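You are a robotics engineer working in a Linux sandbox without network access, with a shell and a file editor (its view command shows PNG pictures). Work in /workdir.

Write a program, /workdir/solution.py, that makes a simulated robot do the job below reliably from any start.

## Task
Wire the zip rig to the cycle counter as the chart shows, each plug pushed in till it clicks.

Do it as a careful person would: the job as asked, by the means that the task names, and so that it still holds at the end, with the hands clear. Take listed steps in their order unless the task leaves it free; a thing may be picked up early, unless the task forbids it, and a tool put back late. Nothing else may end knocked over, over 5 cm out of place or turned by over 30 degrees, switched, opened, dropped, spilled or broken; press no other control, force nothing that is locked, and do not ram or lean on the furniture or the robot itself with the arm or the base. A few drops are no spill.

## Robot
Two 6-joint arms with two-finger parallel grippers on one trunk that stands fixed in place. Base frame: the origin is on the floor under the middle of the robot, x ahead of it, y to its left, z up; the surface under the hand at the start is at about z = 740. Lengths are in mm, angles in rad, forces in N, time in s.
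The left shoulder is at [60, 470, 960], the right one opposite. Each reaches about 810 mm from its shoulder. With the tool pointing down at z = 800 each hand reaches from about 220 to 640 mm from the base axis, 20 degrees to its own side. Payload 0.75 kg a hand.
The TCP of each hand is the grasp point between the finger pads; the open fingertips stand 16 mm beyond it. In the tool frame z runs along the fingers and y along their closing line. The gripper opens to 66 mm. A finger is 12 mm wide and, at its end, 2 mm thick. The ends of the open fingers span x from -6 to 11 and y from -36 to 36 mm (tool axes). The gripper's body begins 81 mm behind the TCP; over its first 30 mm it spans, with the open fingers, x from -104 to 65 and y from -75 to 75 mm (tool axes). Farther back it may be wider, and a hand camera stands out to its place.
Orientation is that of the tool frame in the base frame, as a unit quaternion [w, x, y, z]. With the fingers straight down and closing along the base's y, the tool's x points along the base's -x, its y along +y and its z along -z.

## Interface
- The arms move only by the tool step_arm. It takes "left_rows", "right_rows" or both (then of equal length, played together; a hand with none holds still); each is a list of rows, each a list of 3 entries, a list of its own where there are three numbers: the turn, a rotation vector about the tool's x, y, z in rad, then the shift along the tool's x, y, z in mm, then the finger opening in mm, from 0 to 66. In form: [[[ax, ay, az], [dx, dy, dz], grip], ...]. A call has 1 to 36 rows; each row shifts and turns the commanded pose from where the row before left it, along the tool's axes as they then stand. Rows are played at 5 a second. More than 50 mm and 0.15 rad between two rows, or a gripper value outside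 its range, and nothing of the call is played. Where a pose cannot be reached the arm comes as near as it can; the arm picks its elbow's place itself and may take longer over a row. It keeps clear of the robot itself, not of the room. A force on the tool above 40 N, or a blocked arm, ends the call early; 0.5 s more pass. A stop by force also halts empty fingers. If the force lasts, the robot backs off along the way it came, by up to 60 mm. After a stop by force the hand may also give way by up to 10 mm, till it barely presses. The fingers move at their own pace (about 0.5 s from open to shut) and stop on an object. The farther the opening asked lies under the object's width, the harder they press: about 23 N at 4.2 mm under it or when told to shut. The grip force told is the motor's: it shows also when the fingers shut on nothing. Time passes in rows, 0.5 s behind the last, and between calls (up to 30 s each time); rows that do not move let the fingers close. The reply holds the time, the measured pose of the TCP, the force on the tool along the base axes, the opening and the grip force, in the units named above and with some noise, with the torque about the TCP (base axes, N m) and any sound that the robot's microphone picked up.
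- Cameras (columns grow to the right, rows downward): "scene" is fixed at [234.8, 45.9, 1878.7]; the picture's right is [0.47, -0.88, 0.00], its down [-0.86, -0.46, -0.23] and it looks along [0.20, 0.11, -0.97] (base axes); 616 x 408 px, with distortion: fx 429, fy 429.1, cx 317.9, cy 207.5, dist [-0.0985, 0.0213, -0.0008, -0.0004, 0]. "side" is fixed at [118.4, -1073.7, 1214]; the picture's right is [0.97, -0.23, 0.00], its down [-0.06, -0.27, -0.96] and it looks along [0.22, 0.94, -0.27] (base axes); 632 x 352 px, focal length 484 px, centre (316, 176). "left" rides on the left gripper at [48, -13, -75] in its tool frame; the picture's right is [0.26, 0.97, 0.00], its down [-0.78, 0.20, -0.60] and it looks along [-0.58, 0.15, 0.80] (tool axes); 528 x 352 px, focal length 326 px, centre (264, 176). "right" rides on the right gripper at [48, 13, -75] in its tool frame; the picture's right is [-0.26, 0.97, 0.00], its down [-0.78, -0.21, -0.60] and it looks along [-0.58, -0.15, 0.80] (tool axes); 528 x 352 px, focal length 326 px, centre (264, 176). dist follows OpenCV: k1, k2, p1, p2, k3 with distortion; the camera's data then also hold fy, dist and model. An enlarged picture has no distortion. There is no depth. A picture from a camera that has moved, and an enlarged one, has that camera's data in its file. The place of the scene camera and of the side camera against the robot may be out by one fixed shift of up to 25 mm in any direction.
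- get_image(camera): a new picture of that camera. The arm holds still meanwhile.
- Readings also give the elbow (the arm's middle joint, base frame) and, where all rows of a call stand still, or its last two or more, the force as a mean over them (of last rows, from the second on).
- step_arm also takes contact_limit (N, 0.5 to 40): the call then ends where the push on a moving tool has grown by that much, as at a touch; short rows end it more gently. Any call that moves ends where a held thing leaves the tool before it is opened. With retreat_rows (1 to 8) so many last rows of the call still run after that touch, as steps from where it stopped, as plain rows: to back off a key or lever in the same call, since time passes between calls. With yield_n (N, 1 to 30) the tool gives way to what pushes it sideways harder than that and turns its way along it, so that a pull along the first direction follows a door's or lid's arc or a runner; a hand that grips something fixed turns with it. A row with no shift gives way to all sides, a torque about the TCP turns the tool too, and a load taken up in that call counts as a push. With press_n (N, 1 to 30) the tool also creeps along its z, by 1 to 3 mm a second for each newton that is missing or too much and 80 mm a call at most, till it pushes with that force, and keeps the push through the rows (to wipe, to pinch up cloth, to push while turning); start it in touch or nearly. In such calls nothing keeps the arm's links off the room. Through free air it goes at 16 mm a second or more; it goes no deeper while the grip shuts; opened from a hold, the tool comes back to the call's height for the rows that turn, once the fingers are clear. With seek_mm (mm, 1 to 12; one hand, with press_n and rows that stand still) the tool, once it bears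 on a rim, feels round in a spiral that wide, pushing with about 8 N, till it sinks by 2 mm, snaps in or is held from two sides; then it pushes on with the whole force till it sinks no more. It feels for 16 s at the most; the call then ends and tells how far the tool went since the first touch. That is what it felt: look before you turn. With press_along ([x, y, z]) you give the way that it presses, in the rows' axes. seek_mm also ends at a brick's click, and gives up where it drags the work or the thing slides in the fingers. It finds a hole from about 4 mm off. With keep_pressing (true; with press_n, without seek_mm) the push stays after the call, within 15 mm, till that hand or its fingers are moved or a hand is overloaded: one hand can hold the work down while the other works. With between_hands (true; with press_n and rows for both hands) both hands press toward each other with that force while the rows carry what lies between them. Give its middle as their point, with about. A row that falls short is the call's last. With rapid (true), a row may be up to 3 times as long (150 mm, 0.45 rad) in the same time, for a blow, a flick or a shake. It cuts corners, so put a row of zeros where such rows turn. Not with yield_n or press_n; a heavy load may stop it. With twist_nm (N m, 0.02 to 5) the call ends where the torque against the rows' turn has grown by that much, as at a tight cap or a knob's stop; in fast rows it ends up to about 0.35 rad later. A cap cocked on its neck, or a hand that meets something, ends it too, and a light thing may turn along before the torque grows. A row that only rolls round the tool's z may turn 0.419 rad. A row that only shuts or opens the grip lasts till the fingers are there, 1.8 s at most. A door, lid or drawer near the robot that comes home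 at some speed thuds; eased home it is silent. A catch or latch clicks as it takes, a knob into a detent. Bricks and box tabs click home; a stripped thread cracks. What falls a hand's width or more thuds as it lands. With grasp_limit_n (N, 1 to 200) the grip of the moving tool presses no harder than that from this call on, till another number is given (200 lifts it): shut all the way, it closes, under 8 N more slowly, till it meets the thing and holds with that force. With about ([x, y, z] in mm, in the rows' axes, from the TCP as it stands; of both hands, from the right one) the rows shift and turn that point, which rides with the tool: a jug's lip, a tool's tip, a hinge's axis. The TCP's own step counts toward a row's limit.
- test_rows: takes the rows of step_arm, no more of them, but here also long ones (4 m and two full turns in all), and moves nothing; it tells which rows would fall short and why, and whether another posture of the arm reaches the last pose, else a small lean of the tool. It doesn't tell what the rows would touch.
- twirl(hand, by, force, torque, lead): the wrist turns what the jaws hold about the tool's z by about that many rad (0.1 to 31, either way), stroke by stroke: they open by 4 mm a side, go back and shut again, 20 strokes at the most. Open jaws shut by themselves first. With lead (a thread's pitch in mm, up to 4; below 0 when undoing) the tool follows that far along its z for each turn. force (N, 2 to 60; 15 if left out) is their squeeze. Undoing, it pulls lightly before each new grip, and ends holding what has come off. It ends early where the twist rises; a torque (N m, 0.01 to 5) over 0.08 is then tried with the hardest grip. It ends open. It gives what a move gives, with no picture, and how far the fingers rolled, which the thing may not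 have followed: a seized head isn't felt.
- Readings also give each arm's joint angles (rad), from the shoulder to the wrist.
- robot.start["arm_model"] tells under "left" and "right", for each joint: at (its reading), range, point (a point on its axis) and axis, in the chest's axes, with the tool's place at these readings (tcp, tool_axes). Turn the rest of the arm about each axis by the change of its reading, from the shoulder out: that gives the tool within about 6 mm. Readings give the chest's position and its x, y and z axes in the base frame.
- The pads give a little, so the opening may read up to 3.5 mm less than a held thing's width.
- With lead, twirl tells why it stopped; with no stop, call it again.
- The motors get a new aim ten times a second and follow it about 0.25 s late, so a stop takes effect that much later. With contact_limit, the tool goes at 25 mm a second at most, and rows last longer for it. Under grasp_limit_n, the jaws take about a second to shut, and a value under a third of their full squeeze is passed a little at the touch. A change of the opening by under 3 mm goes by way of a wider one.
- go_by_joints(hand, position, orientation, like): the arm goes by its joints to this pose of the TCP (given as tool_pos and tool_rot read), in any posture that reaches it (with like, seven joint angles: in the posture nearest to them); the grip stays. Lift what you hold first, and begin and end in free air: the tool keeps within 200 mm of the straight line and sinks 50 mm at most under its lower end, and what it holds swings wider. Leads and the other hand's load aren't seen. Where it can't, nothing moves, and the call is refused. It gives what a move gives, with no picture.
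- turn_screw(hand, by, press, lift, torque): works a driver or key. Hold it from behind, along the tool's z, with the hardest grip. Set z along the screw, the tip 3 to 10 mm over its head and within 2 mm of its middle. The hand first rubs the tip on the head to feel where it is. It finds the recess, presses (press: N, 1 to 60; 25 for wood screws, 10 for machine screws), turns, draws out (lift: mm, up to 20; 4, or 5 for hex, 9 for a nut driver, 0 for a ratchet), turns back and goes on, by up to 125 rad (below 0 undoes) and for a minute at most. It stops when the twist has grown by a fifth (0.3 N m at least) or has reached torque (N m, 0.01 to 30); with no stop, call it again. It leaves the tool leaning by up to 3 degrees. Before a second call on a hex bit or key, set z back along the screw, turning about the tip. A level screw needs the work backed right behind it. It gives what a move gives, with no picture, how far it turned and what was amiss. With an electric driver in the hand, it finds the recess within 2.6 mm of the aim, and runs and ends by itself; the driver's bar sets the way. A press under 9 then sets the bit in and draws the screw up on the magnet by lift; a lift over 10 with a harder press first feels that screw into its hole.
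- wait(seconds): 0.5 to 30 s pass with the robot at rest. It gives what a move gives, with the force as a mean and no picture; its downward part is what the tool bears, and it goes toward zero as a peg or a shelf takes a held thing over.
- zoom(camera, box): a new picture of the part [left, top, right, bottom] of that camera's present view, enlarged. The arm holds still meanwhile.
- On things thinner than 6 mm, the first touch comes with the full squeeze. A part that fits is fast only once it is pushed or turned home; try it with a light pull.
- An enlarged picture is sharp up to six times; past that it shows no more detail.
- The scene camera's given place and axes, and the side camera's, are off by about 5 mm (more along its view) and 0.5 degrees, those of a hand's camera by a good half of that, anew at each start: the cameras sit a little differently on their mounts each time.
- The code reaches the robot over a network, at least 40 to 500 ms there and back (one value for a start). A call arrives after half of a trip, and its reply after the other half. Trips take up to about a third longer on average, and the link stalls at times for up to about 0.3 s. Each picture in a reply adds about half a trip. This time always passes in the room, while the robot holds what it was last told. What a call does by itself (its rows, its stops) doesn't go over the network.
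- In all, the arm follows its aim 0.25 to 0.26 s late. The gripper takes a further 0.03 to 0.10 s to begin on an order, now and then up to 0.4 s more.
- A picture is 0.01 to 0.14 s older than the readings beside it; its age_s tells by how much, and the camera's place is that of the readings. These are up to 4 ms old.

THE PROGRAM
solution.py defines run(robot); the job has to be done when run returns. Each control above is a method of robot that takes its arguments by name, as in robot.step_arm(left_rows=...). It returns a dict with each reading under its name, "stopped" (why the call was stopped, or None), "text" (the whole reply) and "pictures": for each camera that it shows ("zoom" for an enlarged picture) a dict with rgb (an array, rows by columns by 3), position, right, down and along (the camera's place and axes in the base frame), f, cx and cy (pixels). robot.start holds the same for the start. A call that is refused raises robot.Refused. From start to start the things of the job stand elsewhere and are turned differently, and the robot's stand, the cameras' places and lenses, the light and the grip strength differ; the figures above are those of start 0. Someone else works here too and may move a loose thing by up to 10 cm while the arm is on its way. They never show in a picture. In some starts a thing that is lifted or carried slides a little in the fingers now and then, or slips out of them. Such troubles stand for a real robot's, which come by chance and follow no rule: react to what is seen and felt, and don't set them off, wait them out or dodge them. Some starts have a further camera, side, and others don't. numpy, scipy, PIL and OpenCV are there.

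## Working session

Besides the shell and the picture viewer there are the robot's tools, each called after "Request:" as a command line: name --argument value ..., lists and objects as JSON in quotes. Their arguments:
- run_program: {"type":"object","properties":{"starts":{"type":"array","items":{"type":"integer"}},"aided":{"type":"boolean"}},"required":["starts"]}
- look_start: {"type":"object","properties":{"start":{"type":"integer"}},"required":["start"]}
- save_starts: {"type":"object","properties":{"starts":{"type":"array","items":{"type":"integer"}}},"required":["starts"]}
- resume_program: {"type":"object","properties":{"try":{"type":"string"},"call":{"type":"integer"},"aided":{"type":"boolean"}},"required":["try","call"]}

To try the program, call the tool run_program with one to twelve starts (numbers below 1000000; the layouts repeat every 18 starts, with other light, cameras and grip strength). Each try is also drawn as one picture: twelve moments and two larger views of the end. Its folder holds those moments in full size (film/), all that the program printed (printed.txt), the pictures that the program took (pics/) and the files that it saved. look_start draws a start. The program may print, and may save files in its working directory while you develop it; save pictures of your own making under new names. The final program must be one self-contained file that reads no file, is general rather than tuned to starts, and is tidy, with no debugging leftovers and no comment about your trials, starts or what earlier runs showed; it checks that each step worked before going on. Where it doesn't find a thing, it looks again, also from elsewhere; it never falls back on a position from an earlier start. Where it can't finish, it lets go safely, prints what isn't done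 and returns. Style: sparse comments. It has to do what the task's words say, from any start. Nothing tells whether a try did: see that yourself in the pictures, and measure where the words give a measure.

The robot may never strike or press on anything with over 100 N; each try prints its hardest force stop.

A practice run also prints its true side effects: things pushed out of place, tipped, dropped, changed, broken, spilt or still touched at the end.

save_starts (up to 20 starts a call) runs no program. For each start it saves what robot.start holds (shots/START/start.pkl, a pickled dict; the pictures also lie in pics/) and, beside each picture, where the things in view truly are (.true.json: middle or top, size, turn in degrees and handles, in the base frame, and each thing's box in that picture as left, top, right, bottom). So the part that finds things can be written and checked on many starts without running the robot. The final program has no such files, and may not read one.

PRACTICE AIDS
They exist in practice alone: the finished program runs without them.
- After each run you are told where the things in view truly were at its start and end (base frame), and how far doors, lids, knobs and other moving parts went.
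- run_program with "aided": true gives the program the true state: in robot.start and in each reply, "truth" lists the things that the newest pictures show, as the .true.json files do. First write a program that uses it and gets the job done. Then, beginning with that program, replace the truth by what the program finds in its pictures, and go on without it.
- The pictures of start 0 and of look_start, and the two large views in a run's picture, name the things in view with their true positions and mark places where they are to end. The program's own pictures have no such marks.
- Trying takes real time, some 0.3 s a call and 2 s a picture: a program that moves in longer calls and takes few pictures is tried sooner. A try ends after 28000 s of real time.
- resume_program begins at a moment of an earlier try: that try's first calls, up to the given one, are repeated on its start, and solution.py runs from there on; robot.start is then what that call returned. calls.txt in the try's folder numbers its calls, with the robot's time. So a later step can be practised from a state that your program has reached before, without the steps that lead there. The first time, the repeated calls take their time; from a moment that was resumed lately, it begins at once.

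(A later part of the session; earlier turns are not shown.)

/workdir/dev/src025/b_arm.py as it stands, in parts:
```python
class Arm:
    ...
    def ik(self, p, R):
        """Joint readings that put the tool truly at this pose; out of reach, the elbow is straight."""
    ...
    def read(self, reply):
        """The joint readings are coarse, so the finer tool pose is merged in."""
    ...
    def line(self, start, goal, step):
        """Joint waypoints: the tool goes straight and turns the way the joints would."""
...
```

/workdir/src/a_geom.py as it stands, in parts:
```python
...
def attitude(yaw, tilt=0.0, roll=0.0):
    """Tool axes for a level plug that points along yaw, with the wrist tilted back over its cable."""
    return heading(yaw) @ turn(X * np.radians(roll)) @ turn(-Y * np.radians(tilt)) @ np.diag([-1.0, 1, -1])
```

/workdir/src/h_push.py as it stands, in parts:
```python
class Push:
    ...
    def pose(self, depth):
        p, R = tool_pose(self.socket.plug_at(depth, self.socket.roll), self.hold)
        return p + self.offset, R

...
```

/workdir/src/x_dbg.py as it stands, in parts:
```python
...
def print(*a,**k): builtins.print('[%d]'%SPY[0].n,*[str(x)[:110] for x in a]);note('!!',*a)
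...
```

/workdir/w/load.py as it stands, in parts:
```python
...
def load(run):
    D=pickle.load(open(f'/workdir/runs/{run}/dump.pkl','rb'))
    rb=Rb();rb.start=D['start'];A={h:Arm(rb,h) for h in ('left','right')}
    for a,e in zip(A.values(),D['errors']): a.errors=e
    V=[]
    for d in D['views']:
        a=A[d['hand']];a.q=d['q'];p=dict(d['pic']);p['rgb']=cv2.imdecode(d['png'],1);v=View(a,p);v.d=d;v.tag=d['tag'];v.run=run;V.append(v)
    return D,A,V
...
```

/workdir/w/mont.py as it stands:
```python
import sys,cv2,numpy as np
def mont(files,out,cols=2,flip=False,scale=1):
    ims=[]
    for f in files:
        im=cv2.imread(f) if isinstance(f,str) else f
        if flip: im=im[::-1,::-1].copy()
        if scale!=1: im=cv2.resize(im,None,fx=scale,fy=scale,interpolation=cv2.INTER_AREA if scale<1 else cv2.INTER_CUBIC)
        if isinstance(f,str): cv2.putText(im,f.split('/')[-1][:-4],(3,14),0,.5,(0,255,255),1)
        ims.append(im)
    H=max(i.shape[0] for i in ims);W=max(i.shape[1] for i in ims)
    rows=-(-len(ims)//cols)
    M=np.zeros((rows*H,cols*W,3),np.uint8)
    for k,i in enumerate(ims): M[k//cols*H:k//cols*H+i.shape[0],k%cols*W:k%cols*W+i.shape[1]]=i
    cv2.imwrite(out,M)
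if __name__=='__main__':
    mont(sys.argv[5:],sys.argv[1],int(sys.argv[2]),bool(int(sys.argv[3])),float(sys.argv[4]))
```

```bash
cd /workdir; cat src/h_push.py src/i_plan.py
```

```text
class Push:
    """Guides a held plug along a socket's axis. The arm is soft, so the command leads by what the push bends it."""

    STAND_OFF = -24.0
    ENTERED = 6.0
    MOST = 20.0

    def __init__(self, arm, hold, socket, offset):
        self.arm, self.hold, self.socket = arm, hold, socket
        self.offset = offset + [0, 0.8 * arm.side, -0.3]  # a push bends the arm inward

    def pose(self, depth):
        p, R = tool_pose(self.socket.plug_at(depth, self.socket.roll), self.hold)
        return p + self.offset, R

    @property
    def depth(self):
        return self.socket.depth(in_room(self.hold, *self.arm.pose()))

    def face(self, way):
        """Sets the arm's friction for going in (1), staying (0) or coming out (-1)."""
        self.arm.sense = way * np.sign(self.arm.ik(*self.pose(20)) - self.arm.ik(*self.pose(10)))

    def step(self, depth, force, rows=2):
        arm = self.arm
        q = arm.ik(*self.pose(depth))
        command = q + arm.lag(q) + arm.give(q, self.socket.mouth, force * self.socket.axis)
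        arm.play(np.linspace(arm.command, command, rows + 1)[1:])
        p, R = self.pose(self.depth)  # DBG
        note("  aim %.1f f %.0f -> %.1f" % (depth, force, self.depth), "off", arm.pose()[0] - p, np.degrees(turn_vector(arm.pose()[1] @ R.T)), "F", arm.force, "w", arm.width)  # DBG

    def line_up(self):
        self.arm.move(*self.pose(-12), step=5, within=0.7, tries=2)
        self.arm.move(*self.pose(-3), step=3, within=0.5, tries=3)
        note("  ready", self.arm.pose()[0] - self.pose(-3)[0], self.arm.force, self.arm.q)  # DBG

    def enter(self):
        """Gets the pin past the rim, steering against any sideways drift. Tells whether it is in."""
        arm, trim = self.arm, self.arm.trim.copy()
        self.step(max(5, self.depth), 0, 4)
        for force in range(0, 13, 2):
            if self.depth < self.ENTERED:
                arm.trim += 0.5 * (arm.ik(*self.pose(self.depth)) - arm.q)
                self.step(self.depth + 3, force)
        arm.trim = trim
        return self.depth >= self.ENTERED

    def drive(self):
        """Pushes a little harder whenever the plug sticks. Tells whether it clicked."""
        arm, clicks, force = self.arm, self.arm.clicks, 2.0
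        try:
            self.face(1)
            for _ in range(24 if self.enter() else 0):
                before = self.depth
                self.step(before + (3 if before < 28 else 2), force)
                gain, hard = self.depth - before, force >= self.MOST or np.linalg.norm(arm.force) > 33
                if arm.clicks > clicks or self.depth > PIN_LENGTH + 6 or hard and gain < 0.3:
                    break
                if gain < (2 if before < 28 else 1) and not hard:
                    force += 2
            if arm.clicks > clicks and self.depth < PIN_LENGTH + 0.5:
                self.step(PIN_LENGTH + 0.5, force)
            self.face(0)
            self.step(self.depth, 0, 4)
        except Trouble as trouble:
            print(f"{self.socket.colour} plug: {trouble}")
            self.face(0)
        return arm.clicks > clicks

    def withdraw(self):
        force = 0.0
        self.face(-1)
        for _ in range(24):
            before = self.depth
            if before < self.ENTERED:
                return self.arm.move(*self.pose(self.STAND_OFF), step=5)
            self.step(before - 3, -force)
            if before - self.depth < 2 and np.linalg.norm(self.arm.force) > 33:
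                break
            force = np.clip(force + (2 if before - self.depth < 2 else -2), 0, self.MOST)
        self.face(0)
        self.step(self.depth, 0, 4)
        raise Trouble("it sticks in the socket")


BACK_OFF = 36.0
TILTS = 30, 22, 38


@dataclass(eq=False)
class Grip:
    """A way to take a plug. Unless it is direct, the plug is only moved to a better place."""

    arm: Arm
    part: Part
    hold: Plug
    direct: bool
    cost: float


class Planner:
    def __init__(self, arms, room):
        self.arms, self.room = arms, room

    def route(self, arm, p, R, hold=None, then=()):
        """A way to this pose over whatever stands on the table, or None."""
        a, Ra = arm.pose()
        least = min(4, self.room.clearance(a, Ra, arm.opening, hold) - 1)
        drawn_in = min([panel.x for panel in self.room.panels], default=500) - 120
        for height, far in itertools.product((815, 860, 930), (1000, drawn_in)):
            up, over = (np.maximum(v, [-1000, -1000, height]) for v in (a, p))
            leave, arrive = (np.r_[np.clip(v[0], 280, far) if v[2] < 900 else v[0], v[1:]] for v in (up, over))
            path = [arm.q]
            for via in ((up, Ra), (leave, Ra), (arrive, R), (over, R), (p, R)):
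                goal = arm.ik(*via)
                if abs(goal - path[-1]).max() > 2e-3:
                    path += arm.line(path[-1], goal, 25 if hold else 40)
            if (all(arm.at_ease(q, 0.4) and self.room.clearance(*arm.pose(q), arm.opening, hold) > least for q in path[1:])
                    and arm.allows(path + [arm.ik(*pose) for pose in then])):
                return path[1:] or path
        return None

    def push_cost(self, arm, hold, socket, roll, spare=1.0):
        """How awkward it is for this hand to push the plug home, rolled so about its pin; infinite if it can't."""
        poses = [tool_pose(socket.plug_at(depth, roll), hold) for depth in (Push.STAND_OFF, PIN_LENGTH + 2 * spare)]
        joints = [arm.ik(*pose) for pose in poses]
        if not all(arm.at_ease(q, spare) and abs(q[3]) < 1.6 - 0.3 * spare and self.room.clearance(*pose, 20) > 4 * spare - 3
                   for q, pose in zip(joints, poses)):
            return np.inf
        bend = arm.give(joints[1], socket.mouth, socket.axis)
        return abs(roll) / 25 + 150 * np.linalg.norm(bend) + max(0, 1 - joints[1][2])

    def best_push(self, arm, hold, socket, spare=1.0):
        """The least cost, and its roll."""
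        return min((self.push_cost(arm, hold, socket, roll, spare), roll)
                   for roll in -arm.side * np.array([-10, 0, 10, 18, 25, 30, 35]))

    def turns_well(self, arm, hold, socket, plug, goal):
        """Whether the wrist, carrying the plug to the goal, turns it the way that doesn't loop its lead."""
        halfway = np.mean([arm.ik(*tool_pose(place, hold)) for place in (plug, goal)], axis=0)
        meant = heading((socket.winding(plug) + socket.winding(goal)) / 2)
        return in_room(hold, *arm.pose(halfway)).axes[:, 0] @ meant[:, 0] > 0

    def grips(self, plug, socket):
        """The ways to take this plug, best first."""
        kinds = [(BY_BODY, tilt, lean, 0) for tilt in TILTS for lean in (0, 8, 15)]
        kinds += [(BY_BODY, tilt, lean, yaw) for tilt in (10, 0, -10) for lean in (0, 8, 15, 18) for yaw in (0, 180)]
        if plug.score > 0.6:  # the width between the fingers doesn't tell these parts from a cable
            kinds += [(part, tilt, lean, 0) for part in (BY_BOOT, BY_PIN) for tilt in (0, 15) for lean in (0, 12, 18, 24, 30)]
        kinds += [(part, tilt, -lean, yaw) for part, tilt, lean, yaw in kinds if lean]
        pushes = {(arm, tilt): self.best_push(arm, hold_for(plug.colour, tilt), socket)[0]
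                  for arm in self.arms for tilt in TILTS}
        grips = []
        for arm, (part, tilt, lean, yaw) in itertools.product(self.arms, kinds):
            hold = hold_for(plug.colour, tilt, lean, part, yaw)
            p, R = tool_pose(levelled(plug), hold)
            gap = gap_to_stand(arm, p, R, part.opening)
            if (gap > -2 and arm.reaches(p, R) and arm.reaches(p - BACK_OFF * R[:, 2], R)
                    and self.room.clearance(p, R, part.opening) > 4):
                push = pushes.get((arm, tilt), np.inf)
                if push < np.inf and not self.turns_well(arm, hold, socket, levelled(plug), socket.plug_at(0)):
                    push = np.inf
                cost = min(push + abs(tilt - 30) / 30, 8 + abs(tilt) / 15 + yaw / 90 + 2 * (part is not BY_BODY))
                cost += abs(lean) / 5 + max(0, 8 - gap) + 150 * self.room.crowding(plug, part)
                cost += sum(3 * (old.part is part) + 3 * np.allclose(old.hold.axes, hold.axes) for old in socket.failures if old)
                grips.append(Grip(arm, part, hold, push < np.inf, cost))
        return sorted(grips, key=lambda grip: grip.cost)

    def free_spot(self, arm, plug, hold, socket):
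        """A bare place where this hand can lay the plug, and from which it can be plugged in; or None."""
        takers = [(other, usual) for other in self.arms for usual in (hold_for(plug.colour, tilt) for tilt in TILTS)
                  if self.best_push(other, usual, socket)[0] < np.inf]
        anchors = [s.mouth for s in self.room.sockets if s.seated and s.colour == plug.colour]
        axes = heading(socket.side * np.clip(socket.side * socket.winding(plug), 40, 75))
        under = patch(range(-40, 51, 5), range(-21, 22, 3))
        spots = [Plug(plug.colour, np.array([x, y, REST_Z]), axes, score=0.7)
                 for x in np.arange(285, socket.panel.x - 110, 6) for y in plug.centre[1] + np.arange(-420, 421, 30)]
        spots.sort(key=lambda spot: 3000 * self.room.share(self.room.clutter, spot, under)
                   + np.linalg.norm(spot.centre - plug.centre)
                   + sum(5 * max(0, np.linalg.norm(spot.centre - anchor) - 520) for anchor in anchors))

        def taken_from(spot, taker, usual):
            p, R = tool_pose(spot, usual)
            return (all(taker.reaches(p - taker.side * slack * Y, R) for slack in (0, 40))
                    and self.turns_well(taker, usual, socket, spot, socket.plug_at(0)))

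        for spot in spots:
            p, R = tool_pose(spot, hold)
            if (arm.reaches(p, R) and arm.reaches(p + 70 * Z, R) and self.turns_well(arm, hold, socket, plug, spot)
                    and any(taken_from(spot, *taker) for taker in takers)):
                return spot
        return None

    def pairs(self):
        """Each loose plug with its socket. A lead's left end goes to the left box."""
        for socket in self.room.open_sockets():
            ends = self.room.open_sockets(socket.colour)
            plugs = sorted(self.room.plugs(socket.colour), key=lambda plug: -plug.score)[:len(ends)]
            plugs.sort(key=lambda plug: -plug.centre[1])
            if len(plugs) == len(ends):
                yield plugs[ends.index(socket)], socket
            elif plugs and (plugs[0].centre[1] > 100) == (socket is ends[0]):
                yield plugs[0], socket

    def buries(self, plug, socket):
        """How many loose plugs of other leads this lead may come to lie on, once it hangs from this socket."""
        ys = [s.mouth[1] for s in self.room.sockets if s.colour == plug.colour and (s.seated or s is socket)]
        front = plug.centre[0] - 130 if len(ys) == 1 else 0
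        spans = [other.centre[1] + other.axes[1, 0] * np.array([-25, TIP]) for other in self.room.loose
                 if other.colour != plug.colour and other.centre[0] > front]
        return sum(span.max() > min(ys) - 30 and span.min() < max(ys) + 30 for span in spans)

    def choose(self, arm):
        """The next plug and its socket. Those near the boxes go first, so that no lead is drawn over a loose plug."""
        def cost(pair):
            plug, socket = pair
            other_end = min(p.centre[0] for p in self.room.plugs(plug.colour))
            at_edge = other_end < min(245, plug.centre[0])  # moving this end might shove the other off the table
            return (100 * len(socket.failures) + 150 * (socket.side != arm.side) + 350 * at_edge - plug.centre[0]
                    + 400 * self.buries(plug, socket) + 4500 * self.room.crowding(plug, BY_BODY))

        return min((pair for pair in self.pairs() if pair[1].tries < 10), key=cost, default=None)
```

```bash
cd /workdir; cat src/j_job.py src/k_run.py src/x_dbg.py; cat mk.sh; ls w
```

```text
class Job:
    SEARCH = (285, 55, 0, 0.6), (470, 0, 0, 0.6), (380, 30, -25, 0.55), (285, -20, 10, 0.45), (450, 55, 20, 0.45), (540, 0, 0, 0.5)

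    def __init__(self, robot):
        self.troubles = Trouble, robot.Refused
        self.arms = self.left, self.right = Arm(robot, "left"), Arm(robot, "right")
        self.survey = Survey(self.arms)
        self.room = Room(self.survey.panels)
        self.planner = Planner(self.arms, self.room)
        self.out = self.grip = self.held = None

    @contextmanager
    def going_on(self, during):
        try:
            yield
        except self.troubles as trouble:
            print(f"{during}: {trouble}")

    # Moving about

    def park(self, arm):
        p, R = np.array([280.0, 420 * arm.side, 1010]), attitude(0)
        if arm.pose()[0][2] < 900 and (path := self.planner.route(arm, p, R)):
            arm.follow(path)
        else:
            if arm.pose()[0][2] < 900:
                a, Ra = arm.pose()
                arm.move([np.clip(a[0], 280, 420), a[1], 930], Ra)
            arm.move(p, R, step=45)
        arm.synchronise()

    def use(self, arm):
        """Only one arm is over the table at a time."""
        if self.out not in (None, arm):
            self.park(self.out)
        self.out = arm
        if not arm.in_step:
            self.park(arm)

    def travel(self, arm, p, R, hold=None):
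        path = self.planner.route(arm, p, R, hold)
        if path is None:
            raise Trouble(f"the {arm.name} hand has no clear way")
        arm.follow(path)

    def visit(self, arm, poses):
        """A picture from the first of these poses that the arm gets to, or None."""
        for p, R in poses:
            if arm.reaches(p, R) and p[2] > 810:
                with self.going_on("On the way to a look"):
                    self.use(arm)
                    if path := self.planner.route(arm, p, R):
                        arm.follow(path)
                        arm.grip(66)
                        return arm.view()
        return None

    # Looking

    def sight_sockets(self, arm, target, distance, inward, pitch, roll):
        view = self.visit(arm, [arm.viewpoint(np.array(target), distance, -inward * arm.side, pitch, roll * arm.side)])
        if view:
            self.survey.add(view)

    def find_panels(self):
        panels = self.survey.panels
        for (x, pitch), y in itertools.product(((570, 27), (570, 40), (510, 33)), (335, 25, 260, 100, 410, -50, 180, -130)):
            if len(panels) < 2 and not any(abs(panel.y - y) < 130 for panel in panels):
                self.sight_sockets(self.left, (x, y, SOCKET_Z), 350, 0, pitch, 0)
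        if len(panels) != 2:
            raise Trouble("the two rows of sockets weren't found")
        panels.sort(key=lambda panel: -panel.y)

    def calibrate(self, arm):
        """Sights the sockets from many sides, which shows how the arm and its camera are out."""
        left_box, right_box = self.survey.panels
        for way in ((250, -25, 35, 0), (250, 15, 25, 12), (280, 0, 35, 0), (290, -15, 25, 0), (300, 30, 40, 0), (320, 20, 30, 0)):
            if arm is self.left and self.survey.count(arm, left_box) < 3:
                self.sight_sockets(arm, left_box.middle, *way)
        for way in ((340, 0, 25, 0), (340, 15, 40, 12), (340, 30, 45, 0), (340, 30, 17, -12), (250, 45, 17, 0),
                    (250, 45, 40, -12), (250, 15, 25, -12), (250, 0, 17, 12), (300, -25, 35, 0)):
            self.sight_sockets(arm, right_box.middle, *way)
        for way in itertools.product((300, 380), (10, 35, -10), (22, 33), (0,)):
            if self.survey.count(arm, right_box) < 5:
                self.sight_sockets(arm, right_box.middle, *way)
        note("sightings", arm.name, self.survey.count(arm, left_box), self.survey.count(arm, right_box))  # DBG
        if self.survey.count(arm) < 3:
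            raise Trouble(f"the {arm.name} camera doesn't show the sockets")

    def read_chart(self):
        panels, labels = self.survey.panels, socket_labels(self.survey)
        middle = (panels[0].middle + panels[1].middle) / 2 + [150, 0, 170]
        for arm, shift, inward in itertools.product((self.right, self.left), (0, 70, -70), (20, 0)):
            view = self.visit(arm, [arm.viewpoint(middle + shift * Y, distance, -inward * arm.side, pitch, aside=(0.24, 0.13))
                                    for distance in (500, 470, 440) for pitch in (5, 15)])
            colours = view and read_chart(view, panels, labels)
            note("chart", arm.name, shift, inward, bool(view), colours)  # DBG
            if colours:
                self.room.sockets = [Socket(panels[i // 5], i % 5, 1 if i < 5 else -1, colour) for i, colour in enumerate(colours)]
                return
        raise Trouble("the chart couldn't be read")

    def overlook(self, arm, x, y, twist=0, least=0.6):
        """Notes what lies round this place on the table."""
        sight = unit(np.array([0, 0, 16]) - arm.eye)
        target = np.array([max(x, 285), y, TABLE])
        turns = [attitude(twist - yaw * arm.side, tilt) for yaw in (15, 45) for tilt in (-22, -8, 8)]
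        view = self.visit(arm, [(target - R @ (arm.eye + distance * sight), R) for R in turns for distance in (350, 290)])
        if view:
            self.room.note(view, least)

    def sweep(self, *strips):
        """Places from which to look over these strips of the table."""
        for x, shift, twist, least in strips:
            for arm in sorted(self.arms, key=lambda arm: arm is not self.out):
                for y in range(140, 620, 110) if arm is self.left else range(-30, -500, -110):
                    yield arm, x, y + shift, twist * arm.side, least

    def see_hold(self, arm, hold, socket):
        """How the plug really sits in the fingers, and how far the socket lies from where it was taken to be."""
        guess = in_room(hold, *arm.pose())
        view = arm.close_view(np.r_[guess.centre + BOOT @ guess.axes.T, socket.mouth + RING @ socket.panel.axes.T])
        plug = fit_held(view, guess)
        if plug.score < 0.45:
            raise Trouble("it isn't seen in the fingers")
        note("covered", pin_covered(view, plug))  # DBG
        if pin_covered(view, plug) > 0.35 and len(socket.failures) < 4:
            raise Trouble("a lead hangs over its pin")
        offset = ring_offset(view, socket.mouth, socket.panel.axes, plug)
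        note("hold", plug.score, guess.axes.T @ (plug.centre - guess.centre), np.degrees(turn_vector(guess.axes.T @ plug.axes)), "ring", offset)  # DBG
        return in_tool(plug, view.tcp, view.tool), offset

    # Handling

    def approach(self, plug, socket):
        """Brings a hand over the plug. Returns the grip that it is to take, and where the plug is laid if not in its socket."""
        for grip in self.planner.grips(plug, socket)[:20]:
            spot = None if grip.direct else self.planner.free_spot(grip.arm, levelled(plug), grip.hold, socket)
            if grip.direct or spot:
                self.use(grip.arm)
                grip.arm.grip(grip.part.opening)
                p, R = tool_pose(levelled(plug), grip.hold)
                if path := self.planner.route(grip.arm, p - BACK_OFF * R[:, 2], R, then=[(p, R)]):
                    grip.arm.follow(path)
                    return grip, spot
        raise Trouble("no hand gets to it")

    def grasp(self, grip, plug):
        arm = grip.arm
        arm.grip(BY_BODY.opening)
        view = arm.view()
        seen = fit_plug(view, likeness(view, plug.colour), plug, LYING * [1, 1, 2, 2, 2, 1], (8, 6, 4, 2, 1, 0.6))
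        self.room.forget(plug)
        note("pre", seen.score, seen.centre, seen.centre - plug.centre, seen.yaw - plug.yaw)  # DBG
        if seen.score < (min(0.55, plug.score - 0.1) if grip.part is BY_BODY else 0.55):
            raise Trouble("it isn't where it was seen")
        self.take(arm, *tool_pose(levelled(seen), grip.hold), grip.part)
        self.held = grip.hold
        return levelled(seen)

    def take(self, arm, p, R, part):
        arm.grip(part.opening)
        arm.move(p - 20 * R[:, 2], R, step=10, within=1.5, tries=3)
        note("gap", gap_to_stand(arm, p, R, arm.opening))  # DBG
        arm.follow(arm.line(arm.q, arm.ik(p, R), 6), learn=False)
        note("down", R.T @ (arm.pose()[0] - p), arm.force)  # DBG
        if np.linalg.norm(arm.pose()[0] - p) > 6:
            raise Trouble("the fingers didn't get down beside it")
        arm.grip(0)
        note("width", arm.width)  # DBG
        if not -3.5 < arm.width - part.width < 1.7:
            raise Trouble("the fingers didn't close on it alone")

    def lift(self, arm, plug, tangled):
        """Draws the plug out from under whatever is over it, and up."""
        p, R = tool_pose(plug, self.held)

        def room_above(back):
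            return min(8, *(self.room.clearance(p - back * X + rise * Z, R, arm.width, self.held) for rise in range(20, 80, 8)))

        behind = p - 50 * plug.axes[:, 0] + Z
        if (tangled and arm.reaches(behind, R) and gap_to_stand(arm, behind, R, arm.width) > 4
                and self.room.clearance(behind, R, arm.width, self.held) > 4):
            note("slide")  # DBG
            p = behind
            arm.move(p, R, step=10)
        back = max((0, 25, 50, 75), key=room_above)
        if back:
            note("back", back)  # DBG
            arm.move(p - back * X + 4 * Z, R, step=12)
        arm.move(p - back * X + 35 * Z, R, step=12)

    def let_go(self, arm):
        """Opens a little, and draws the fingers back along their length."""
        if arm.opening == 0:
            arm.grip(arm.width + 7)
        self.held = None
        p, R = arm.pose()
        arm.move(p - BACK_OFF * R[:, 2], R, step=10)

    def lay_down(self, arm, spot):
        p, R = tool_pose(spot, self.held)
        self.travel(arm, p + 25 * Z, R, self.held)
        arm.move(p + 15 * Z, R, step=10, within=2, tries=3)
        arm.follow(arm.line(arm.q, arm.ik(p + 1.5 * Z, R), 6), learn=False)
        note("laid", arm.pose()[0] - p, arm.width, arm.force)  # DBG
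        self.let_go(arm)
        self.room.loose.append(spot)

    def stand_off(self, arm, socket):
        """Brings the held plug before its socket, rolled as suits the arm."""
        for spare in (1, 0.6, 0.3):
            cost, socket.roll = self.planner.best_push(arm, self.held, socket, spare)
            if cost < np.inf:
                note("roll", socket.roll, cost, spare)  # DBG
                return self.travel(arm, *tool_pose(socket.plug_at(Push.STAND_OFF, socket.roll), self.held), self.held)
        raise Trouble("it sits badly in the fingers")

    def plug_in(self, arm, socket):
        self.held = squared(self.held)
        self.stand_off(arm, socket)
        for _ in range(2):
            self.held, offset = self.see_hold(arm, self.held, socket)
            if self.planner.push_cost(arm, self.held, socket, socket.roll, spare=0.3) == np.inf:
                self.stand_off(arm, socket)
                self.held, offset = self.see_hold(arm, self.held, socket)
            socket.push = Push(arm, self.held, socket, offset)
            socket.push.line_up()
            if self.push_home(socket):
                return
        raise Trouble("it doesn't click in")

    def push_home(self, socket):
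        """A plug is let go only once it has clicked. Otherwise it is drawn out again."""
        push, arm = socket.push, socket.push.arm
        socket.seated = push.drive() or push.depth > 12 and arm.width > 2 and push.drive()
        if socket.seated:
            self.let_go(arm)
            p, R = arm.pose()
            arm.move(p + 20 * Z, R)
        else:
            push.withdraw()
        return socket.seated

    def recover(self, socket):
        """Sets down what is held, takes the hand off the table and looks what lies there."""
        arm = self.out
        plug = self.held and in_room(self.held, *arm.pose())
        socket.doubtful = bool(plug) and socket.panel.depth(plug.centre + TIP * plug.axes[:, 0]) > Push.ENTERED
        with self.going_on("Laying it down"):
            if plug and arm.width > 2 and not socket.doubtful:
                if spot := self.planner.free_spot(arm, plug, self.held, socket):
                    self.lay_down(arm, spot)
        x, y, z = arm.pose()[0]
        with self.going_on("Letting go"):
            if arm.opening == 0 or z < 800:
                self.let_go(arm)
        self.overlook(arm, min(x, socket.panel.x - 90), y)

    def serve(self, socket, plug):
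        self.overlook(self.left if plug.centre[1] > 60 else self.right, plug.centre[0] - 30, plug.centre[1])
        near = [p for p in self.room.plugs(plug.colour) if np.linalg.norm(p.centre - plug.centre) < 150]
        if not near:
            return
        plug = max(near, key=lambda p: p.score)
        self.grip, spot = self.approach(plug, socket)
        grip = self.grip  # DBG
        note("grip", grip.arm.name, grip.part.at, np.degrees([np.arctan2(grip.hold.axes[2, 0], -grip.hold.axes[0, 0]), np.arcsin(grip.hold.axes[1, 2])]), grip.direct, grip.cost, "clutter", self.room.crowding(plug, grip.part), self.room.overlaid(plug))  # DBG
        arm, tangled = self.grip.arm, self.room.overlaid(plug) or len(socket.failures) % 2
        self.lift(arm, self.grasp(self.grip, plug), tangled)
        if spot:
            note("spot", spot.centre, spot.yaw)  # DBG
            self.lay_down(arm, spot)
        else:
            self.plug_in(arm, socket)

    def revisit(self, socket):
        """Looks closely at a socket. A plug that sticks in it but isn't home is taken and pushed again."""
        push, arm = socket.push, socket.push.arm
        p, R = push.pose(PIN_LENGTH - 5)
        note("revisit", socket.index, socket.colour)  # DBG
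        self.use(arm)
        arm.grip(BY_BODY.opening)
        self.travel(arm, p - BACK_OFF * R[:, 2], R)
        plug = socket.find_plug(arm.view())
        socket.seated = bool(plug) and socket.depth(plug) > (26 if socket.seated else 28)
        if plug and not socket.seated:
            self.take(arm, *push.pose(socket.depth(plug)), BY_BODY)
            self.held = push.hold
            if not self.push_home(socket):
                self.plug_in(arm, socket)

    def attempt(self, step, socket, *more):
        self.grip, socket.doubtful = None, False
        try:
            step(socket, *more)
        except self.troubles as trouble:
            print(f"{socket.colour} plug: {trouble}")
            socket.failures.append(self.grip)
            self.recover(socket)

    # The job

    def wire(self):
        search = self.sweep(*self.SEARCH)
        while self.room.open_sockets():
            if pair := self.planner.choose(self.out):
                plug, socket = pair
                socket.tries += 1
                note("==", socket.index, socket.colour, plug.centre, round(plug.yaw), socket.mouth)  # DBG
                self.attempt(self.serve, socket, plug)
                for _ in range(2):
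                    if socket.doubtful:
                        self.attempt(self.revisit, socket)
                if socket.seated:
                    search = self.sweep(*self.SEARCH)
                elif socket.tries in (4, 7):
                    for place in self.sweep((350, 0, 15, 0.6)):
                        self.overlook(*place)
            elif place := next(search, None):
                self.overlook(*place)
            else:
                break

    def inspect(self):
        """Looks over both boxes, and closely at any socket that doesn't show as it should."""
        for arm, panel in zip(self.arms, self.room.panels):
            view = self.visit(arm, [arm.viewpoint(panel.middle - 20 * X, distance, -inward * arm.side, 50)
                                    for inward in (0, 20, 35) for distance in (260, 300)])
            for socket in self.room.sockets:
                if view and socket.panel is panel and socket.push:
                    plug = socket.find_plug(view)
                    if not (socket.seated and plug and socket.depth(plug) > 26.5):
                        self.attempt(self.revisit, socket)

    def work(self):
        for arm in (self.right, self.left):
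            self.park(arm)
        self.find_panels()
        for arm in self.arms:
            self.calibrate(arm)
        self.read_chart()
        for place in self.sweep((285, 0, 0, 0.6)):
            self.overlook(*place)
        note([(p.colour, p.centre.round().tolist(), round(p.yaw), round(p.score, 2)) for p in self.room.loose], self.survey.panels)  # DBG
        for _ in range(3):
            self.wire()
            self.inspect()
            if not self.room.open_sockets():
                break

    def run(self):
        with self.going_on("Stopped"):
            self.work()
        with self.going_on("Parking"):
            if self.out:
                self.out.grip(max(self.out.opening, BY_BODY.opening))
                self.park(self.out)
        for socket in self.room.open_sockets():
            box = "left" if socket.side > 0 else "right"
            print(f"Not done: the {socket.colour} lead isn't in socket {socket.index + 1} from the left on the {box} box.")
        if not self.room.sockets:
            print("Not done: no lead is plugged in.")
        elif not self.room.open_sockets():
            print("All ten plugs are home.")


def run(robot):
    Job(robot).run()


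import pickle,time,traceback
np.set_printoptions(precision=1,suppress=True,linewidth=170)
SPY=[]
import builtins
LOGF=open('log.txt','w')
def note(*a): builtins.print('[%d]'%SPY[0].n,*[round(float(x),2) if isinstance(x,(float,np.floating)) else x for x in a],file=LOGF,flush=True)
def print(*a,**k): builtins.print('[%d]'%SPY[0].n,*[str(x)[:110] for x in a]);note('!!',*a)
class Spy:
    def __init__(s,robot):
        s.robot=robot;s.start=robot.start;s.Refused=robot.Refused;s.truth=robot.start.get('truth');s.n=0;s.t=0;s.last=robot.start;SPY[:]=[s]
    def __getattr__(s,name):
        f=getattr(s.robot,name)
        def g(**kw):
            r=f(**kw);s.n+=1;s.last=r;s.t=r.get('time_s',s.t)
            if name=='step_arm':
                ex=[l for l in r['text'].split('\n') if not l.startswith(('left_','right_','chest','time_s','left joints','right joints','stops so far'))]
                if ex: note('  >>',' | '.join(ex))
            if r.get('truth'): s.truth=r['truth']
            return r
        return g
    def plugs(s,c=None): return [(t['name'][:-5],np.array(t['centre']),(t['yaw']+270)%360-180,t['tilt']) for t in (s.truth or []) if t['name'].endswith('plug') and c in (None,t['name'][:-5])]
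VIEWS=[]
def _wrap(name):
    f=getattr(Arm,name)
    def g(self,*a):
        v=f(self,*a);r=self.robot.last
        import sys
        fr=sys._getframe(1);tag=fr.f_code.co_name
        if tag=='visit': tag=fr.f_back.f_code.co_name
        loc={k:dict(vars(x)) for k,x in fr.f_locals.items() if isinstance(x,Plug)}
        if 'socket' in fr.f_locals: loc['mouth']=fr.f_locals['socket'].mouth;loc['roll']=fr.f_locals['socket'].roll
        pic=dict(list(r['pictures'].values())[0]);png=cv2.imencode('.png',pic.pop('rgb'))[1]
        VIEWS.append(dict(n=self.robot.n,hand=self.name,q=v.q,pic=pic,png=png,truth=self.robot.plugs(),errors=self.errors.copy(),tag=tag,width=self.width,loc=loc))
        return v
    setattr(Arm,name,g)
_wrap('view');_wrap('close_view')
def run(robot):
    robot=Spy(robot);job=Job(robot)
    try: job.run()
    except Exception: builtins.print(traceback.format_exc());note(traceback.format_exc())
    print('seated',[s.seated for s in job.room.sockets],'cpu',time.process_time())
    pickle.dump(dict(views=VIEWS,start=dict(robot.start),errors=[a.errors for a in job.arms],panels=[(p.x,p.y,p.yaw) for p in job.survey.panels],clutter=job.room.clutter,sockets=[(s.colour,s.roll,s.seated) for s in job.room.sockets]),open('dump.pkl','wb'))
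cd /workdir; cat src/[a-j]_*.py src/x_dbg.py > solution.py; python3 -m py_compile solution.py
brief.sh
c1.py
cal1.py
cal2.py
ch0.py
ch1.py
ch2.py
ch3.py
ch4.py
col.py
cov.py
d1.py
d2.py
d3.py
design.py
ed.py
fr.py
fr0.pkl
fr1.pkl
fr2.py
g1.py
gd.py
h1.py
h2.py
h3.py
h4.py
h5.py
hv.py
left.png
load.py
m.png
m2.png
mont.py
p1.py
p2.py
p3.py
p4.py
p5.py
ps.py
ps2.py
r1.py
right.png
sc0.png
sc1.png
sc2.png
side.png
sv.py
t1.py
t2.py
t3.py
t4.py
tri.py
v1.py
v2.py
v3.py
```

```bash
cd /workdir; cat runs/029_start107/printed.txt; cat runs/029_start107/log.txt; cat runs/029_start107/calls.txt | head; ls runs/029_start107 runs/029_start107/*/ | head -50; cat w/brief.sh w/sv.py w/load.py w/ed.py
```

```text
[1] Stopped: stopped in row 23 (right hand): the arm was blocked; the commanded pose is now the measured one
[1] Not done: no lead is plugged in.
[1] seated [] cpu 0.41280867
[1]   >> stopped in row 23 (right hand): the arm was blocked; the commanded pose is now the measured one
[1] !! Stopped: stopped in row 23 (right hand): the arm was blocked; the commanded pose is now the measured one
[1] !! Not done: no lead is plugged in.
[1] !! seated [] cpu 0.41
1 5.9 s step_arm
runs/029_start107:
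calls.txt
dump.pkl
film
film.png
log.txt
pics
printed.txt
solution.py

runs/029_start107/film/:
00_0s.png
01_0s.png
02_0s.png
03_6s.png
04_6s.png
05_6s.png
06_6s.png
07_6s.png
08_6s.png
09_6s.png
10_6s.png
11_6s.png

runs/029_start107/pics/:
000_left.json
000_left.png
000_right.json
000_right.png
000_scene.json
000_scene.png
000_side.json
000_side.png
grep -v "  aim\|ready\|in socket\|>> heard: snap\( | stops.*\)\?$\|>> stops so far\|\] gap\|\] down\|\] roll\|\] width\|covered 0.0" "$1/log.txt" | sed 's/np.float64//g' | cut -c1-${2:-170}
exec(open('/workdir/w/load.py').read())
D,A,V=load(sys.argv[1]);lo,hi=int(sys.argv[2]),int(sys.argv[3]);ims=[]
for v in V:
    if lo<=v.d['n']<=hi:
        im=cv2.rotate(bgr(v),cv2.ROTATE_180);cv2.putText(im,'%d %s'%(v.d['n'],v.tag),(3,16),0,.6,(0,255,255),2);ims.append(im)
        if len(sys.argv)>4: print(v.d['n'],[(c,np.round(p).tolist(),round(y),t) for c,p,y,t in v.d['truth'] if c==sys.argv[4]],'tcp',v.tcp,'w',v.d['width'])
mont(ims,'w/m.png',3)
import pickle,glob,sys
def source(*names):
    return ''.join(open(f).read() for n in names for f in sorted(glob.glob(f'/workdir/src/{n}_*.py')))
exec(source(*'abcdefghij'))
sys.path.insert(0,'/workdir/w')
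from mont import mont
np.set_printoptions(precision=2,suppress=True,linewidth=200)
class Rb: pass
def load(run):
    D=pickle.load(open(f'/workdir/runs/{run}/dump.pkl','rb'))
    rb=Rb();rb.start=D['start'];A={h:Arm(rb,h) for h in ('left','right')}
    for a,e in zip(A.values(),D['errors']): a.errors=e
    V=[]
    for d in D['views']:
        a=A[d['hand']];a.q=d['q'];p=dict(d['pic']);p['rgb']=cv2.imdecode(d['png'],1);v=View(a,p);v.d=d;v.tag=d['tag'];v.run=run;V.append(v)
    return D,A,V
def bgr(v): return v.rgb[...,::-1].copy()
def note(*a): pass
def sub(path, old, new):
    s=open(path).read()
    assert s.count(old)==1,(path,old[:60],s.count(old))
    open(path,'w').write(s.replace(old,new))
def between(path,a,b,new):
    s=open(path).read()
    i=s.index(a);j=s.index(b,i) if b else len(s)
    open(path,'w').write(s[:i]+new+s[j:])
a,b,c,d,e,g,h,p,j,x=['/workdir/src/'+n+'.py' for n in 'a_geom b_arm c_panel d_plug e_chart g_room h_push i_plan j_job x_dbg'.split()]
```

View /workdir/runs/029_start107/film.png

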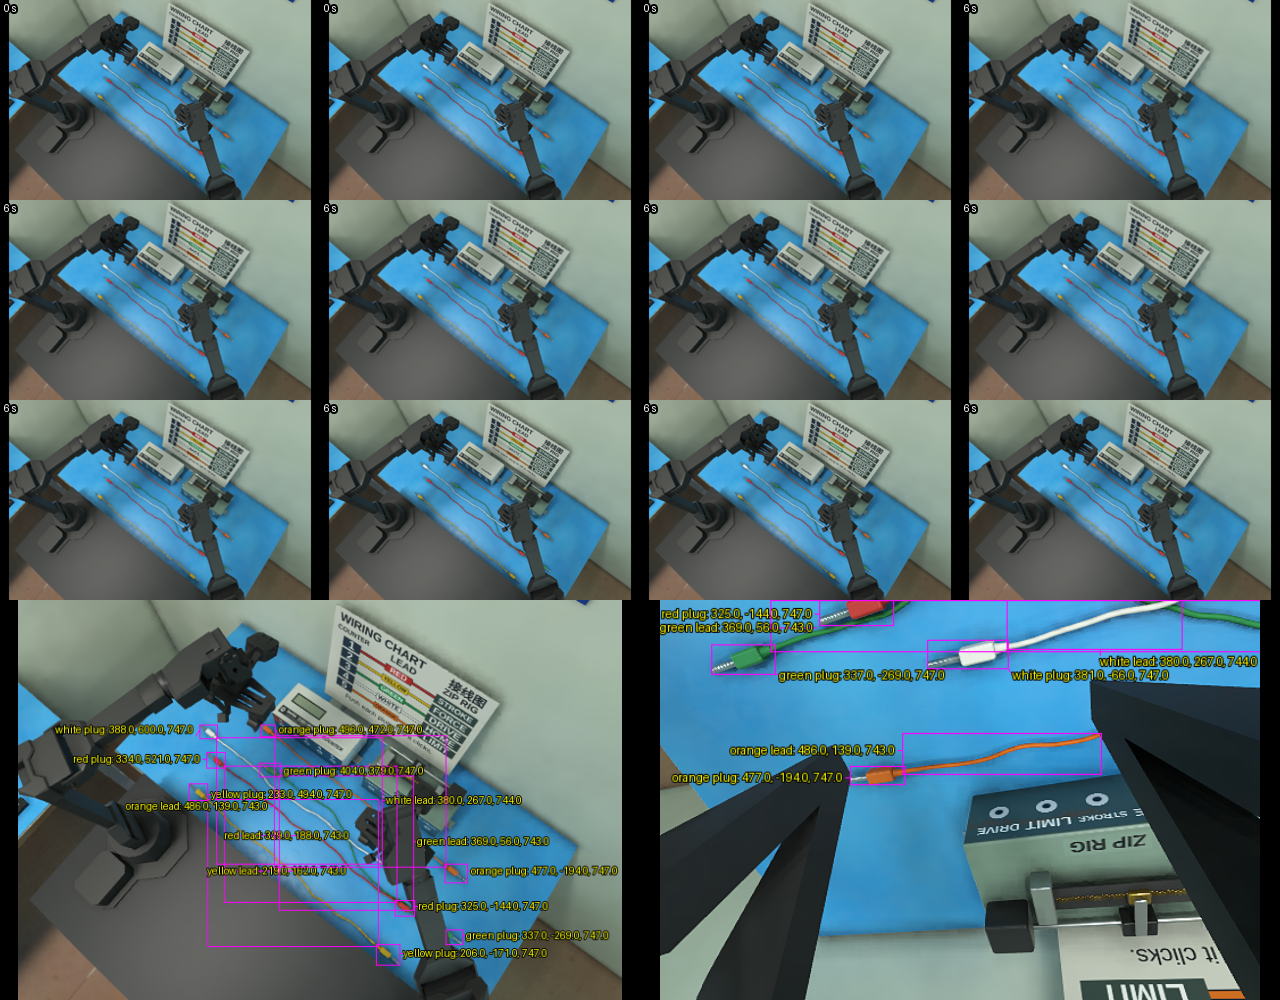

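```bash
cd /workdir; cat > w/s1.py <<'E'
exec(open('/workdir/w/load.py').read())
import os
L=[]
for f in sorted(glob.glob('/workdir/runs/02[569]*/dump.pkl')):
    D=pickle.load(open(f,'rb'));s=D['start']
    print(f.split('/')[3],s['left_tool_pos'],s['right_tool_pos'],s['left_joint angles'],s['right_joint angles'], s['chest position'])
E
python3 w/s1.py
```

```text
025_start11 [297.7, 192.2, 1116.6] [287.3, -12.5, 1037.1] [0.862, 0.056, 0.0, 1.314, 0.0, 1.792, 0.86] [1.11, 0.621, 0.0, 0.723, 0.002, 1.822, 1.101] [-0.1, 0.1, 960.2]
025_start12 [307.4, 175.4, 1116.0] [343.8, -72.8, 999.0] [0.873, 0.122, 0.0, 1.229, 0.0, 1.81, 0.867] [0.949, 0.485, 0.0, 1.082, 0.002, 1.597, 0.944] [0.1, 0.0, 960.2]
025_start14 [438.0, 387.6, 1070.1] [346.3, -61.5, 1032.3] [0.215, 0.11, 0.0, 1.401, 0.0, 1.655, 0.213] [0.96, 0.55, 0.0, 0.862, 0.002, 1.754, 0.951] [-0.1, 0.1, 960.1]
025_start15 [344.7, 237.5, 1079.9] [270.4, -101.7, 1056.8] [0.686, 0.044, 0.0, 1.452, 0.0, 1.669, 0.681] [1.052, 0.239, 0.0, 1.267, -0.002, 1.655, 1.049] [-0.0, -0.0, 959.9]
025_start2 [298.5, 294.1, 1116.9] [286.7, 10.0, 998.3] [0.635, -0.182, 0.0, 1.581, 0.0, 1.761, 0.634] [1.129, 0.702, 0.0, 0.71, 0.002, 1.752, 1.121] [0.1, -0.1, 960.2]
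025_start3 [362.4, 370.4, 1121.7] [286.4, -32.6, 1056.2] [0.318, -0.105, 0.0, 1.485, 0.0, 1.782, 0.318] [1.093, 0.539, 0.0, 0.799, 0.002, 1.827, 1.086] [0.2, -0.1, 960.0]
025_start4 [331.9, 120.7, 1025.9] [325.6, -136.1, 1021.4] [0.909, 0.305, 0.0, 1.274, 0.002, 1.583, 0.904] [0.899, 0.248, 0.0, 1.374, 0.0, 1.541, 0.894] [0.2, -0.1, 960.0]
025_start5 [391.5, 264.9, 1037.1] [278.4, -75.1, 1080.5] [0.555, 0.117, 0.0, 1.501, -0.003, 1.545, 0.555] [1.066, 0.361, 0.0, 1.005, 0.0, 1.796, 1.059] [-0.1, 0.1, 959.9]
025_start6 [349.4, 356.3, 1067.5] [287.0, 8.6, 997.8] [0.375, -0.15, 0.0, 1.714, 0.0, 1.595, 0.374] [1.127, 0.698, 0.0, 0.719, 0.002, 1.749, 1.119] [0.1, 0.0, 960.0]
025_start7 [295.9, 195.6, 1093.3] [345.3, -66.5, 998.7] [0.86, 0.026, 0.0, 1.428, 0.0, 1.707, 0.857] [0.955, 0.51, 0.0, 1.042, 0.0, 1.613, 0.949] [0.1, 0.0, 960.1]
025_start8 [296.7, 194.3, 1091.3] [335.7, -108.6, 1045.7] [0.862, 0.033, 0.0, 1.428, 0.0, 1.702, 0.857] [0.918, 0.354, 0.0, 1.134, 0.002, 1.676, 0.913] [0.0, -0.1, 960.2]
025_start9 [363.1, 332.2, 1023.3] [287.3, -19.0, 1048.1] [0.426, -0.066, 0.0, 1.772, 0.002, 1.456, 0.424] [1.103, 0.602, 0.0, 0.719, 0.002, 1.843, 1.094] [-0.0, 0.0, 960.1]
026_start0 [395.9, 304.7, 1034.8] [350.8, 0.5, 997.3] [0.457, 0.066, 0.0, 1.574, 0.0, 1.524, 0.456] [1.016, 0.944, 0.0, 0.253, 0.002, 1.965, 1.007] [-0.1, 0.1, 959.8]
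026_start10 [431.9, 396.7, 1027.8] [344.3, -73.4, 999.1] [0.194, 0.082, 0.0, 1.578, 0.002, 1.501, 0.194] [0.949, 0.483, 0.0, 1.086, 0.0, 1.595, 0.944] [-0.1, -0.0, 960.0]
026_start12 [307.4, 175.4, 1116.0] [343.8, -72.8, 999.0] [0.873, 0.122, 0.0, 1.229, 0.0, 1.81, 0.867] [0.949, 0.485, 0.0, 1.082, 0.002, 1.597, 0.944] [0.1, 0.0, 960.2]
026_start17 [313.0, 278.9, 1119.5] [350.9, -0.3, 996.9] [0.648, -0.112, 0.0, 1.499, -0.002, 1.772, 0.644] [1.016, 0.923, 0.0, 0.297, 0.002, 1.944, 1.005] [-0.0, -0.2, 960.0]
026_start2 [298.5, 294.1, 1116.9] [286.7, 10.0, 998.3] [0.635, -0.182, 0.0, 1.581, 0.0, 1.761, 0.634] [1.129, 0.702, 0.0, 0.71, 0.002, 1.752, 1.121] [0.1, -0.1, 960.2]
026_start7 [295.9, 195.6, 1093.3] [345.3, -66.5, 998.7] [0.86, 0.026, 0.0, 1.428, 0.0, 1.707, 0.857] [0.955, 0.51, 0.0, 1.042, 0.0, 1.613, 0.949] [0.1, 0.0, 960.1]
029_start100 [417.1, 357.5, 1045.3] [346.0, -65.3, 1019.8] [0.304, 0.065, 0.0, 1.543, 0.002, 1.555, 0.302] [0.955, 0.524, 0.0, 0.948, 0.002, 1.693, 0.949] [-0.0, -0.0, 959.9]
029_start102 [348.4, 231.1, 1085.8] [331.5, -118.4, 1000.0] [0.691, 0.07, 0.0, 1.4, 0.002, 1.693, 0.686] [0.913, 0.314, 0.0, 1.346, 0.002, 1.503, 0.904] [0.1, 0.1, 960.0]
029_start103 [261.4, 124.8, 1090.1] [318.6, -153.0, 1045.3] [1.042, 0.161, 0.0, 1.265, 0.002, 1.735, 1.038] [0.887, 0.183, 0.0, 1.384, 0.0, 1.595, 0.881] [0.0, 0.1, 959.8]
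029_start107 [376.9, 353.6, 1106.9] [351.7, 1.5, 979.3] [0.353, -0.049, 0.0, 1.473, -0.002, 1.738, 0.351] [1.016, 1.009, 0.0, 0.19, 0.002, 1.995, 1.007] [0.1, -0.1, 959.9]
029_start109 [332.1, 121.8, 999.9] [329.2, -126.8, 1000.2] [0.908, 0.307, 0.0, 1.358, 0.0, 1.499, 0.902] [0.906, 0.286, 0.0, 1.388, 0.0, 1.489, 0.899] [0.2, 0.1, 959.9]
029_start111 [325.2, 392.4, 1123.6] [351.0, -12.7, 998.0] [0.284, -0.244, 0.0, 1.62, 0.0, 1.782, 0.284] [1.004, 0.789, 0.0, 0.553, 0.002, 1.826, 0.997] [0.1, 0.0, 959.8]
029_start113 [358.9, 268.1, 1084.1] [329.9, -123.7, 1000.0] [0.593, 0.023, 0.0, 1.464, 0.0, 1.677, 0.593] [0.908, 0.298, 0.0, 1.372, 0.002, 1.496, 0.902] [-0.1, -0.1, 960.0]
029_start116 [366.7, 201.0, 1028.8] [273.2, -94.9, 1069.0] [0.721, 0.182, 0.0, 1.44, 0.0, 1.543, 0.716] [1.054, 0.271, 0.0, 1.18, 0.002, 1.71, 1.051] [-0.1, 0.1, 960.0]
029_start118 [331.6, 255.5, 1116.5] [344.9, -69.1, 998.4] [0.667, -0.016, 0.0, 1.4, 0.005, 1.775, 0.665] [0.953, 0.503, 0.0, 1.056, 0.002, 1.609, 0.946] [-0.0, -0.1, 960.1]
029_start122 [334.4, 322.6, 1086.2] [350.2, -30.7, 1022.4] [0.494, -0.143, 0.0, 1.646, 0.0, 1.66, 0.492] [0.986, 0.707, 0.0, 0.62, 0.002, 1.84, 0.977] [-0.1, -0.3, 960.0]
029_start125 [329.0, 384.9, 1030.5] [286.8, -19.0, 1063.0] [0.307, -0.236, 0.0, 1.925, -0.002, 1.471, 0.307] [1.105, 0.632, 0.0, 0.616, 0.002, 1.916, 1.094] [0.1, -0.0, 960.0]
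029_start132 [345.3, 288.6, 1108.6] [287.1, 4.8, 1049.2] [0.565, -0.047, 0.0, 1.464, 0.0, 1.744, 0.564] [1.124, 0.855, 0.0, 0.243, 0.002, 2.075, 1.115] [-0.1, -0.1, 960.0]
```

```bash
cd /workdir; cat > w/s2.py <<'E'
exec(open('/workdir/w/load.py').read())
for run in ('029_start107','026_start0'):
    D,A,V=load(run)
    a=A['right'];a.errors=np.zeros(12);a.read(D['start']);a.command=a.q.copy()
    path=a.line(a.q,a.ik(np.array([280.,-420,1010]),attitude(0)),45)
    print(a.q,len(path))
    for q in path: print(q,a.pose(q)[0])
    print(a.limits)
E
python3 w/s2.py; cat runs/029_start107/pics/*right.json | head -c 1500
```

```text
[1.02 1.01 0.19 0.   2.   1.01] 23
[1.   0.76 0.67 0.   1.77 0.99] [348.49 -17.57 980.71]
[0.99 0.65 0.86 0.   1.68 0.98] [345.23 -36.73 982.11]
[0.97 0.56 1.01 0.   1.62 0.96] [341.97 -55.9  983.5 ]
[0.95 0.48 1.13 0.01 1.57 0.95] [338.71 -75.06 984.9 ]
[0.94 0.41 1.24 0.01 1.53 0.93] [335.45 -94.22 986.29]
[0.92 0.35 1.34 0.01 1.49 0.91] [ 332.18 -113.38  987.69]
[0.9  0.29 1.43 0.01 1.46 0.89] [ 328.92 -132.55  989.08]
[0.87 0.23 1.51 0.01 1.44 0.86] [ 325.66 -151.71  990.48]
[0.85 0.17 1.58 0.01 1.42 0.84] [ 322.4  -170.87  991.87]
[0.82 0.11 1.65 0.01 1.4  0.81] [ 319.14 -190.03  993.26]
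[0.79 0.06 1.72 0.01 1.39 0.79] [ 315.87 -209.2   994.66]
[0.76 0.01 1.78 0.01 1.38 0.75] [ 312.61 -228.36  996.05]
[ 0.73 -0.05  1.84  0.01  1.37  0.72] [ 309.35 -247.52  997.45]
[ 0.69 -0.1   1.89  0.    1.37  0.68] [ 306.09 -266.68  998.84]
[ 0.65 -0.15  1.94  0.    1.37  0.64] [ 302.82 -285.84 1000.24]
[ 0.6  -0.19  1.98  0.    1.37  0.6 ] [ 299.56 -305.   1001.63]
[ 0.55 -0.24  2.02  0.    1.37  0.55] [ 296.3  -324.17 1003.03]
[ 0.5  -0.28  2.06  0.    1.38  0.49] [ 293.03 -343.33 1004.42]
[ 0.44 -0.32  2.09  0.    1.38  0.43] [ 289.77 -362.49 1005.82]
[ 0.37 -0.36  2.12  0.    1.39  0.37] [ 286.51 -381.65 1007.21]
[ 0.3  -0.4   2.14  0.    1.4   0.3 ] [ 283.24 -400.81 1008.61]
[ 0.25 -0.42  2.15  0.    1.41  0.25] [ 281.07 -413.58 1009.54]
[ 0.22 -0.43  2.16  0.    1.41  0.22] [ 279.99 -419.98 1010.  ]
[[-3.05  3.05]
 [-1.82  1.22]
 [ 0.03  3.11]
 [-3.05  3.05]
 [-1.83  2.2 ]
 [-3.05  3.05]]
[1.02 0.94 0.25 0.   1.97 1.01] 23
[1.   0.73 0.67 0.   1.77 0.99] [347.58 -18.64 997.87]
[0.99 0.62 0.86 0.   1.68 0.98] [344.36 -37.75 998.45]
[0.97 0.53 1.   0.   1.62 0.96] [341.14 -56.86 999.02]
[0.96 0.46 1.13 0.   1.58 0.95] [337.92 -75.97 999.6 ]
[0.94 0.39 1.23 0.   1.54 0.93] [ 334.7   -95.09 1000.18]
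[0.92 0.32 1.33 0.   1.5  0.91] [ 331.49 -114.2  1000.76]
[0.9  0.26 1.42 0.   1.47 0.89] [ 328.27 -133.31 1001.34]
[0.87 0.2  1.5  0.   1.45 0.87] [ 325.05 -152.42 1001.91]
[0.85 0.15 1.58 0.   1.43 0.84] [ 321.83 -171.53 1002.49]
[0.82 0.09 1.65 0.   1.41 0.82] [ 318.61 -190.64 1003.07]
[0.79 0.04 1.71 0.   1.4  0.79] [ 315.39 -209.75 1003.65]
[ 0.76 -0.01  1.77  0.    1.39  0.76] [ 312.17 -228.86 1004.22]
[ 0.73 -0.06  1.83  0.    1.38  0.72] [ 308.96 -247.97 1004.8 ]
[ 0.69 -0.11  1.88  0.    1.38  0.68] [ 305.74 -267.08 1005.38]
[ 0.65 -0.16  1.93  0.    1.38  0.64] [ 302.52 -286.19 1005.96]
[ 0.6  -0.2   1.97  0.    1.38  0.6 ] [ 299.3  -305.3  1006.53]
[ 0.55 -0.25  2.02  0.    1.38  0.55] [ 296.08 -324.41 1007.11]
[ 0.5  -0.29  2.05  0.    1.38  0.49] [ 292.86 -343.52 1007.69]
[ 0.44 -0.33  2.09  0.    1.39  0.43] [ 289.64 -362.63 1008.27]
[ 0.37 -0.37  2.11  0.    1.4   0.37] [ 286.42 -381.74 1008.84]
[ 0.3  -0.4   2.14  0.    1.4   0.3 ] [ 283.2  -400.85 1009.42]
[ 0.25 -0.42  2.15  0.    1.41  0.25] [ 281.05 -413.59 1009.81]
[ 0.22 -0.43  2.16  0.    1.41  0.22] [ 279.99 -419.98 1010.  ]
[[-3.05  3.05]
 [-1.82  1.22]
 [ 0.03  3.11]
 [-3.05  3.05]
 [-1.83  2.2 ]
 [-3.05  3.05]]
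{"position": [305.3, 16.2, 1054.5], "right": [0.2471, 0.9678, -0.0498], "down": [0.7955, -0.1732, 0.5808], "along": [0.5534, -0.1831, -0.8126], "f": 326.3, "cx": 264.0, "cy": 176.0, "age_s": 0.03}
```

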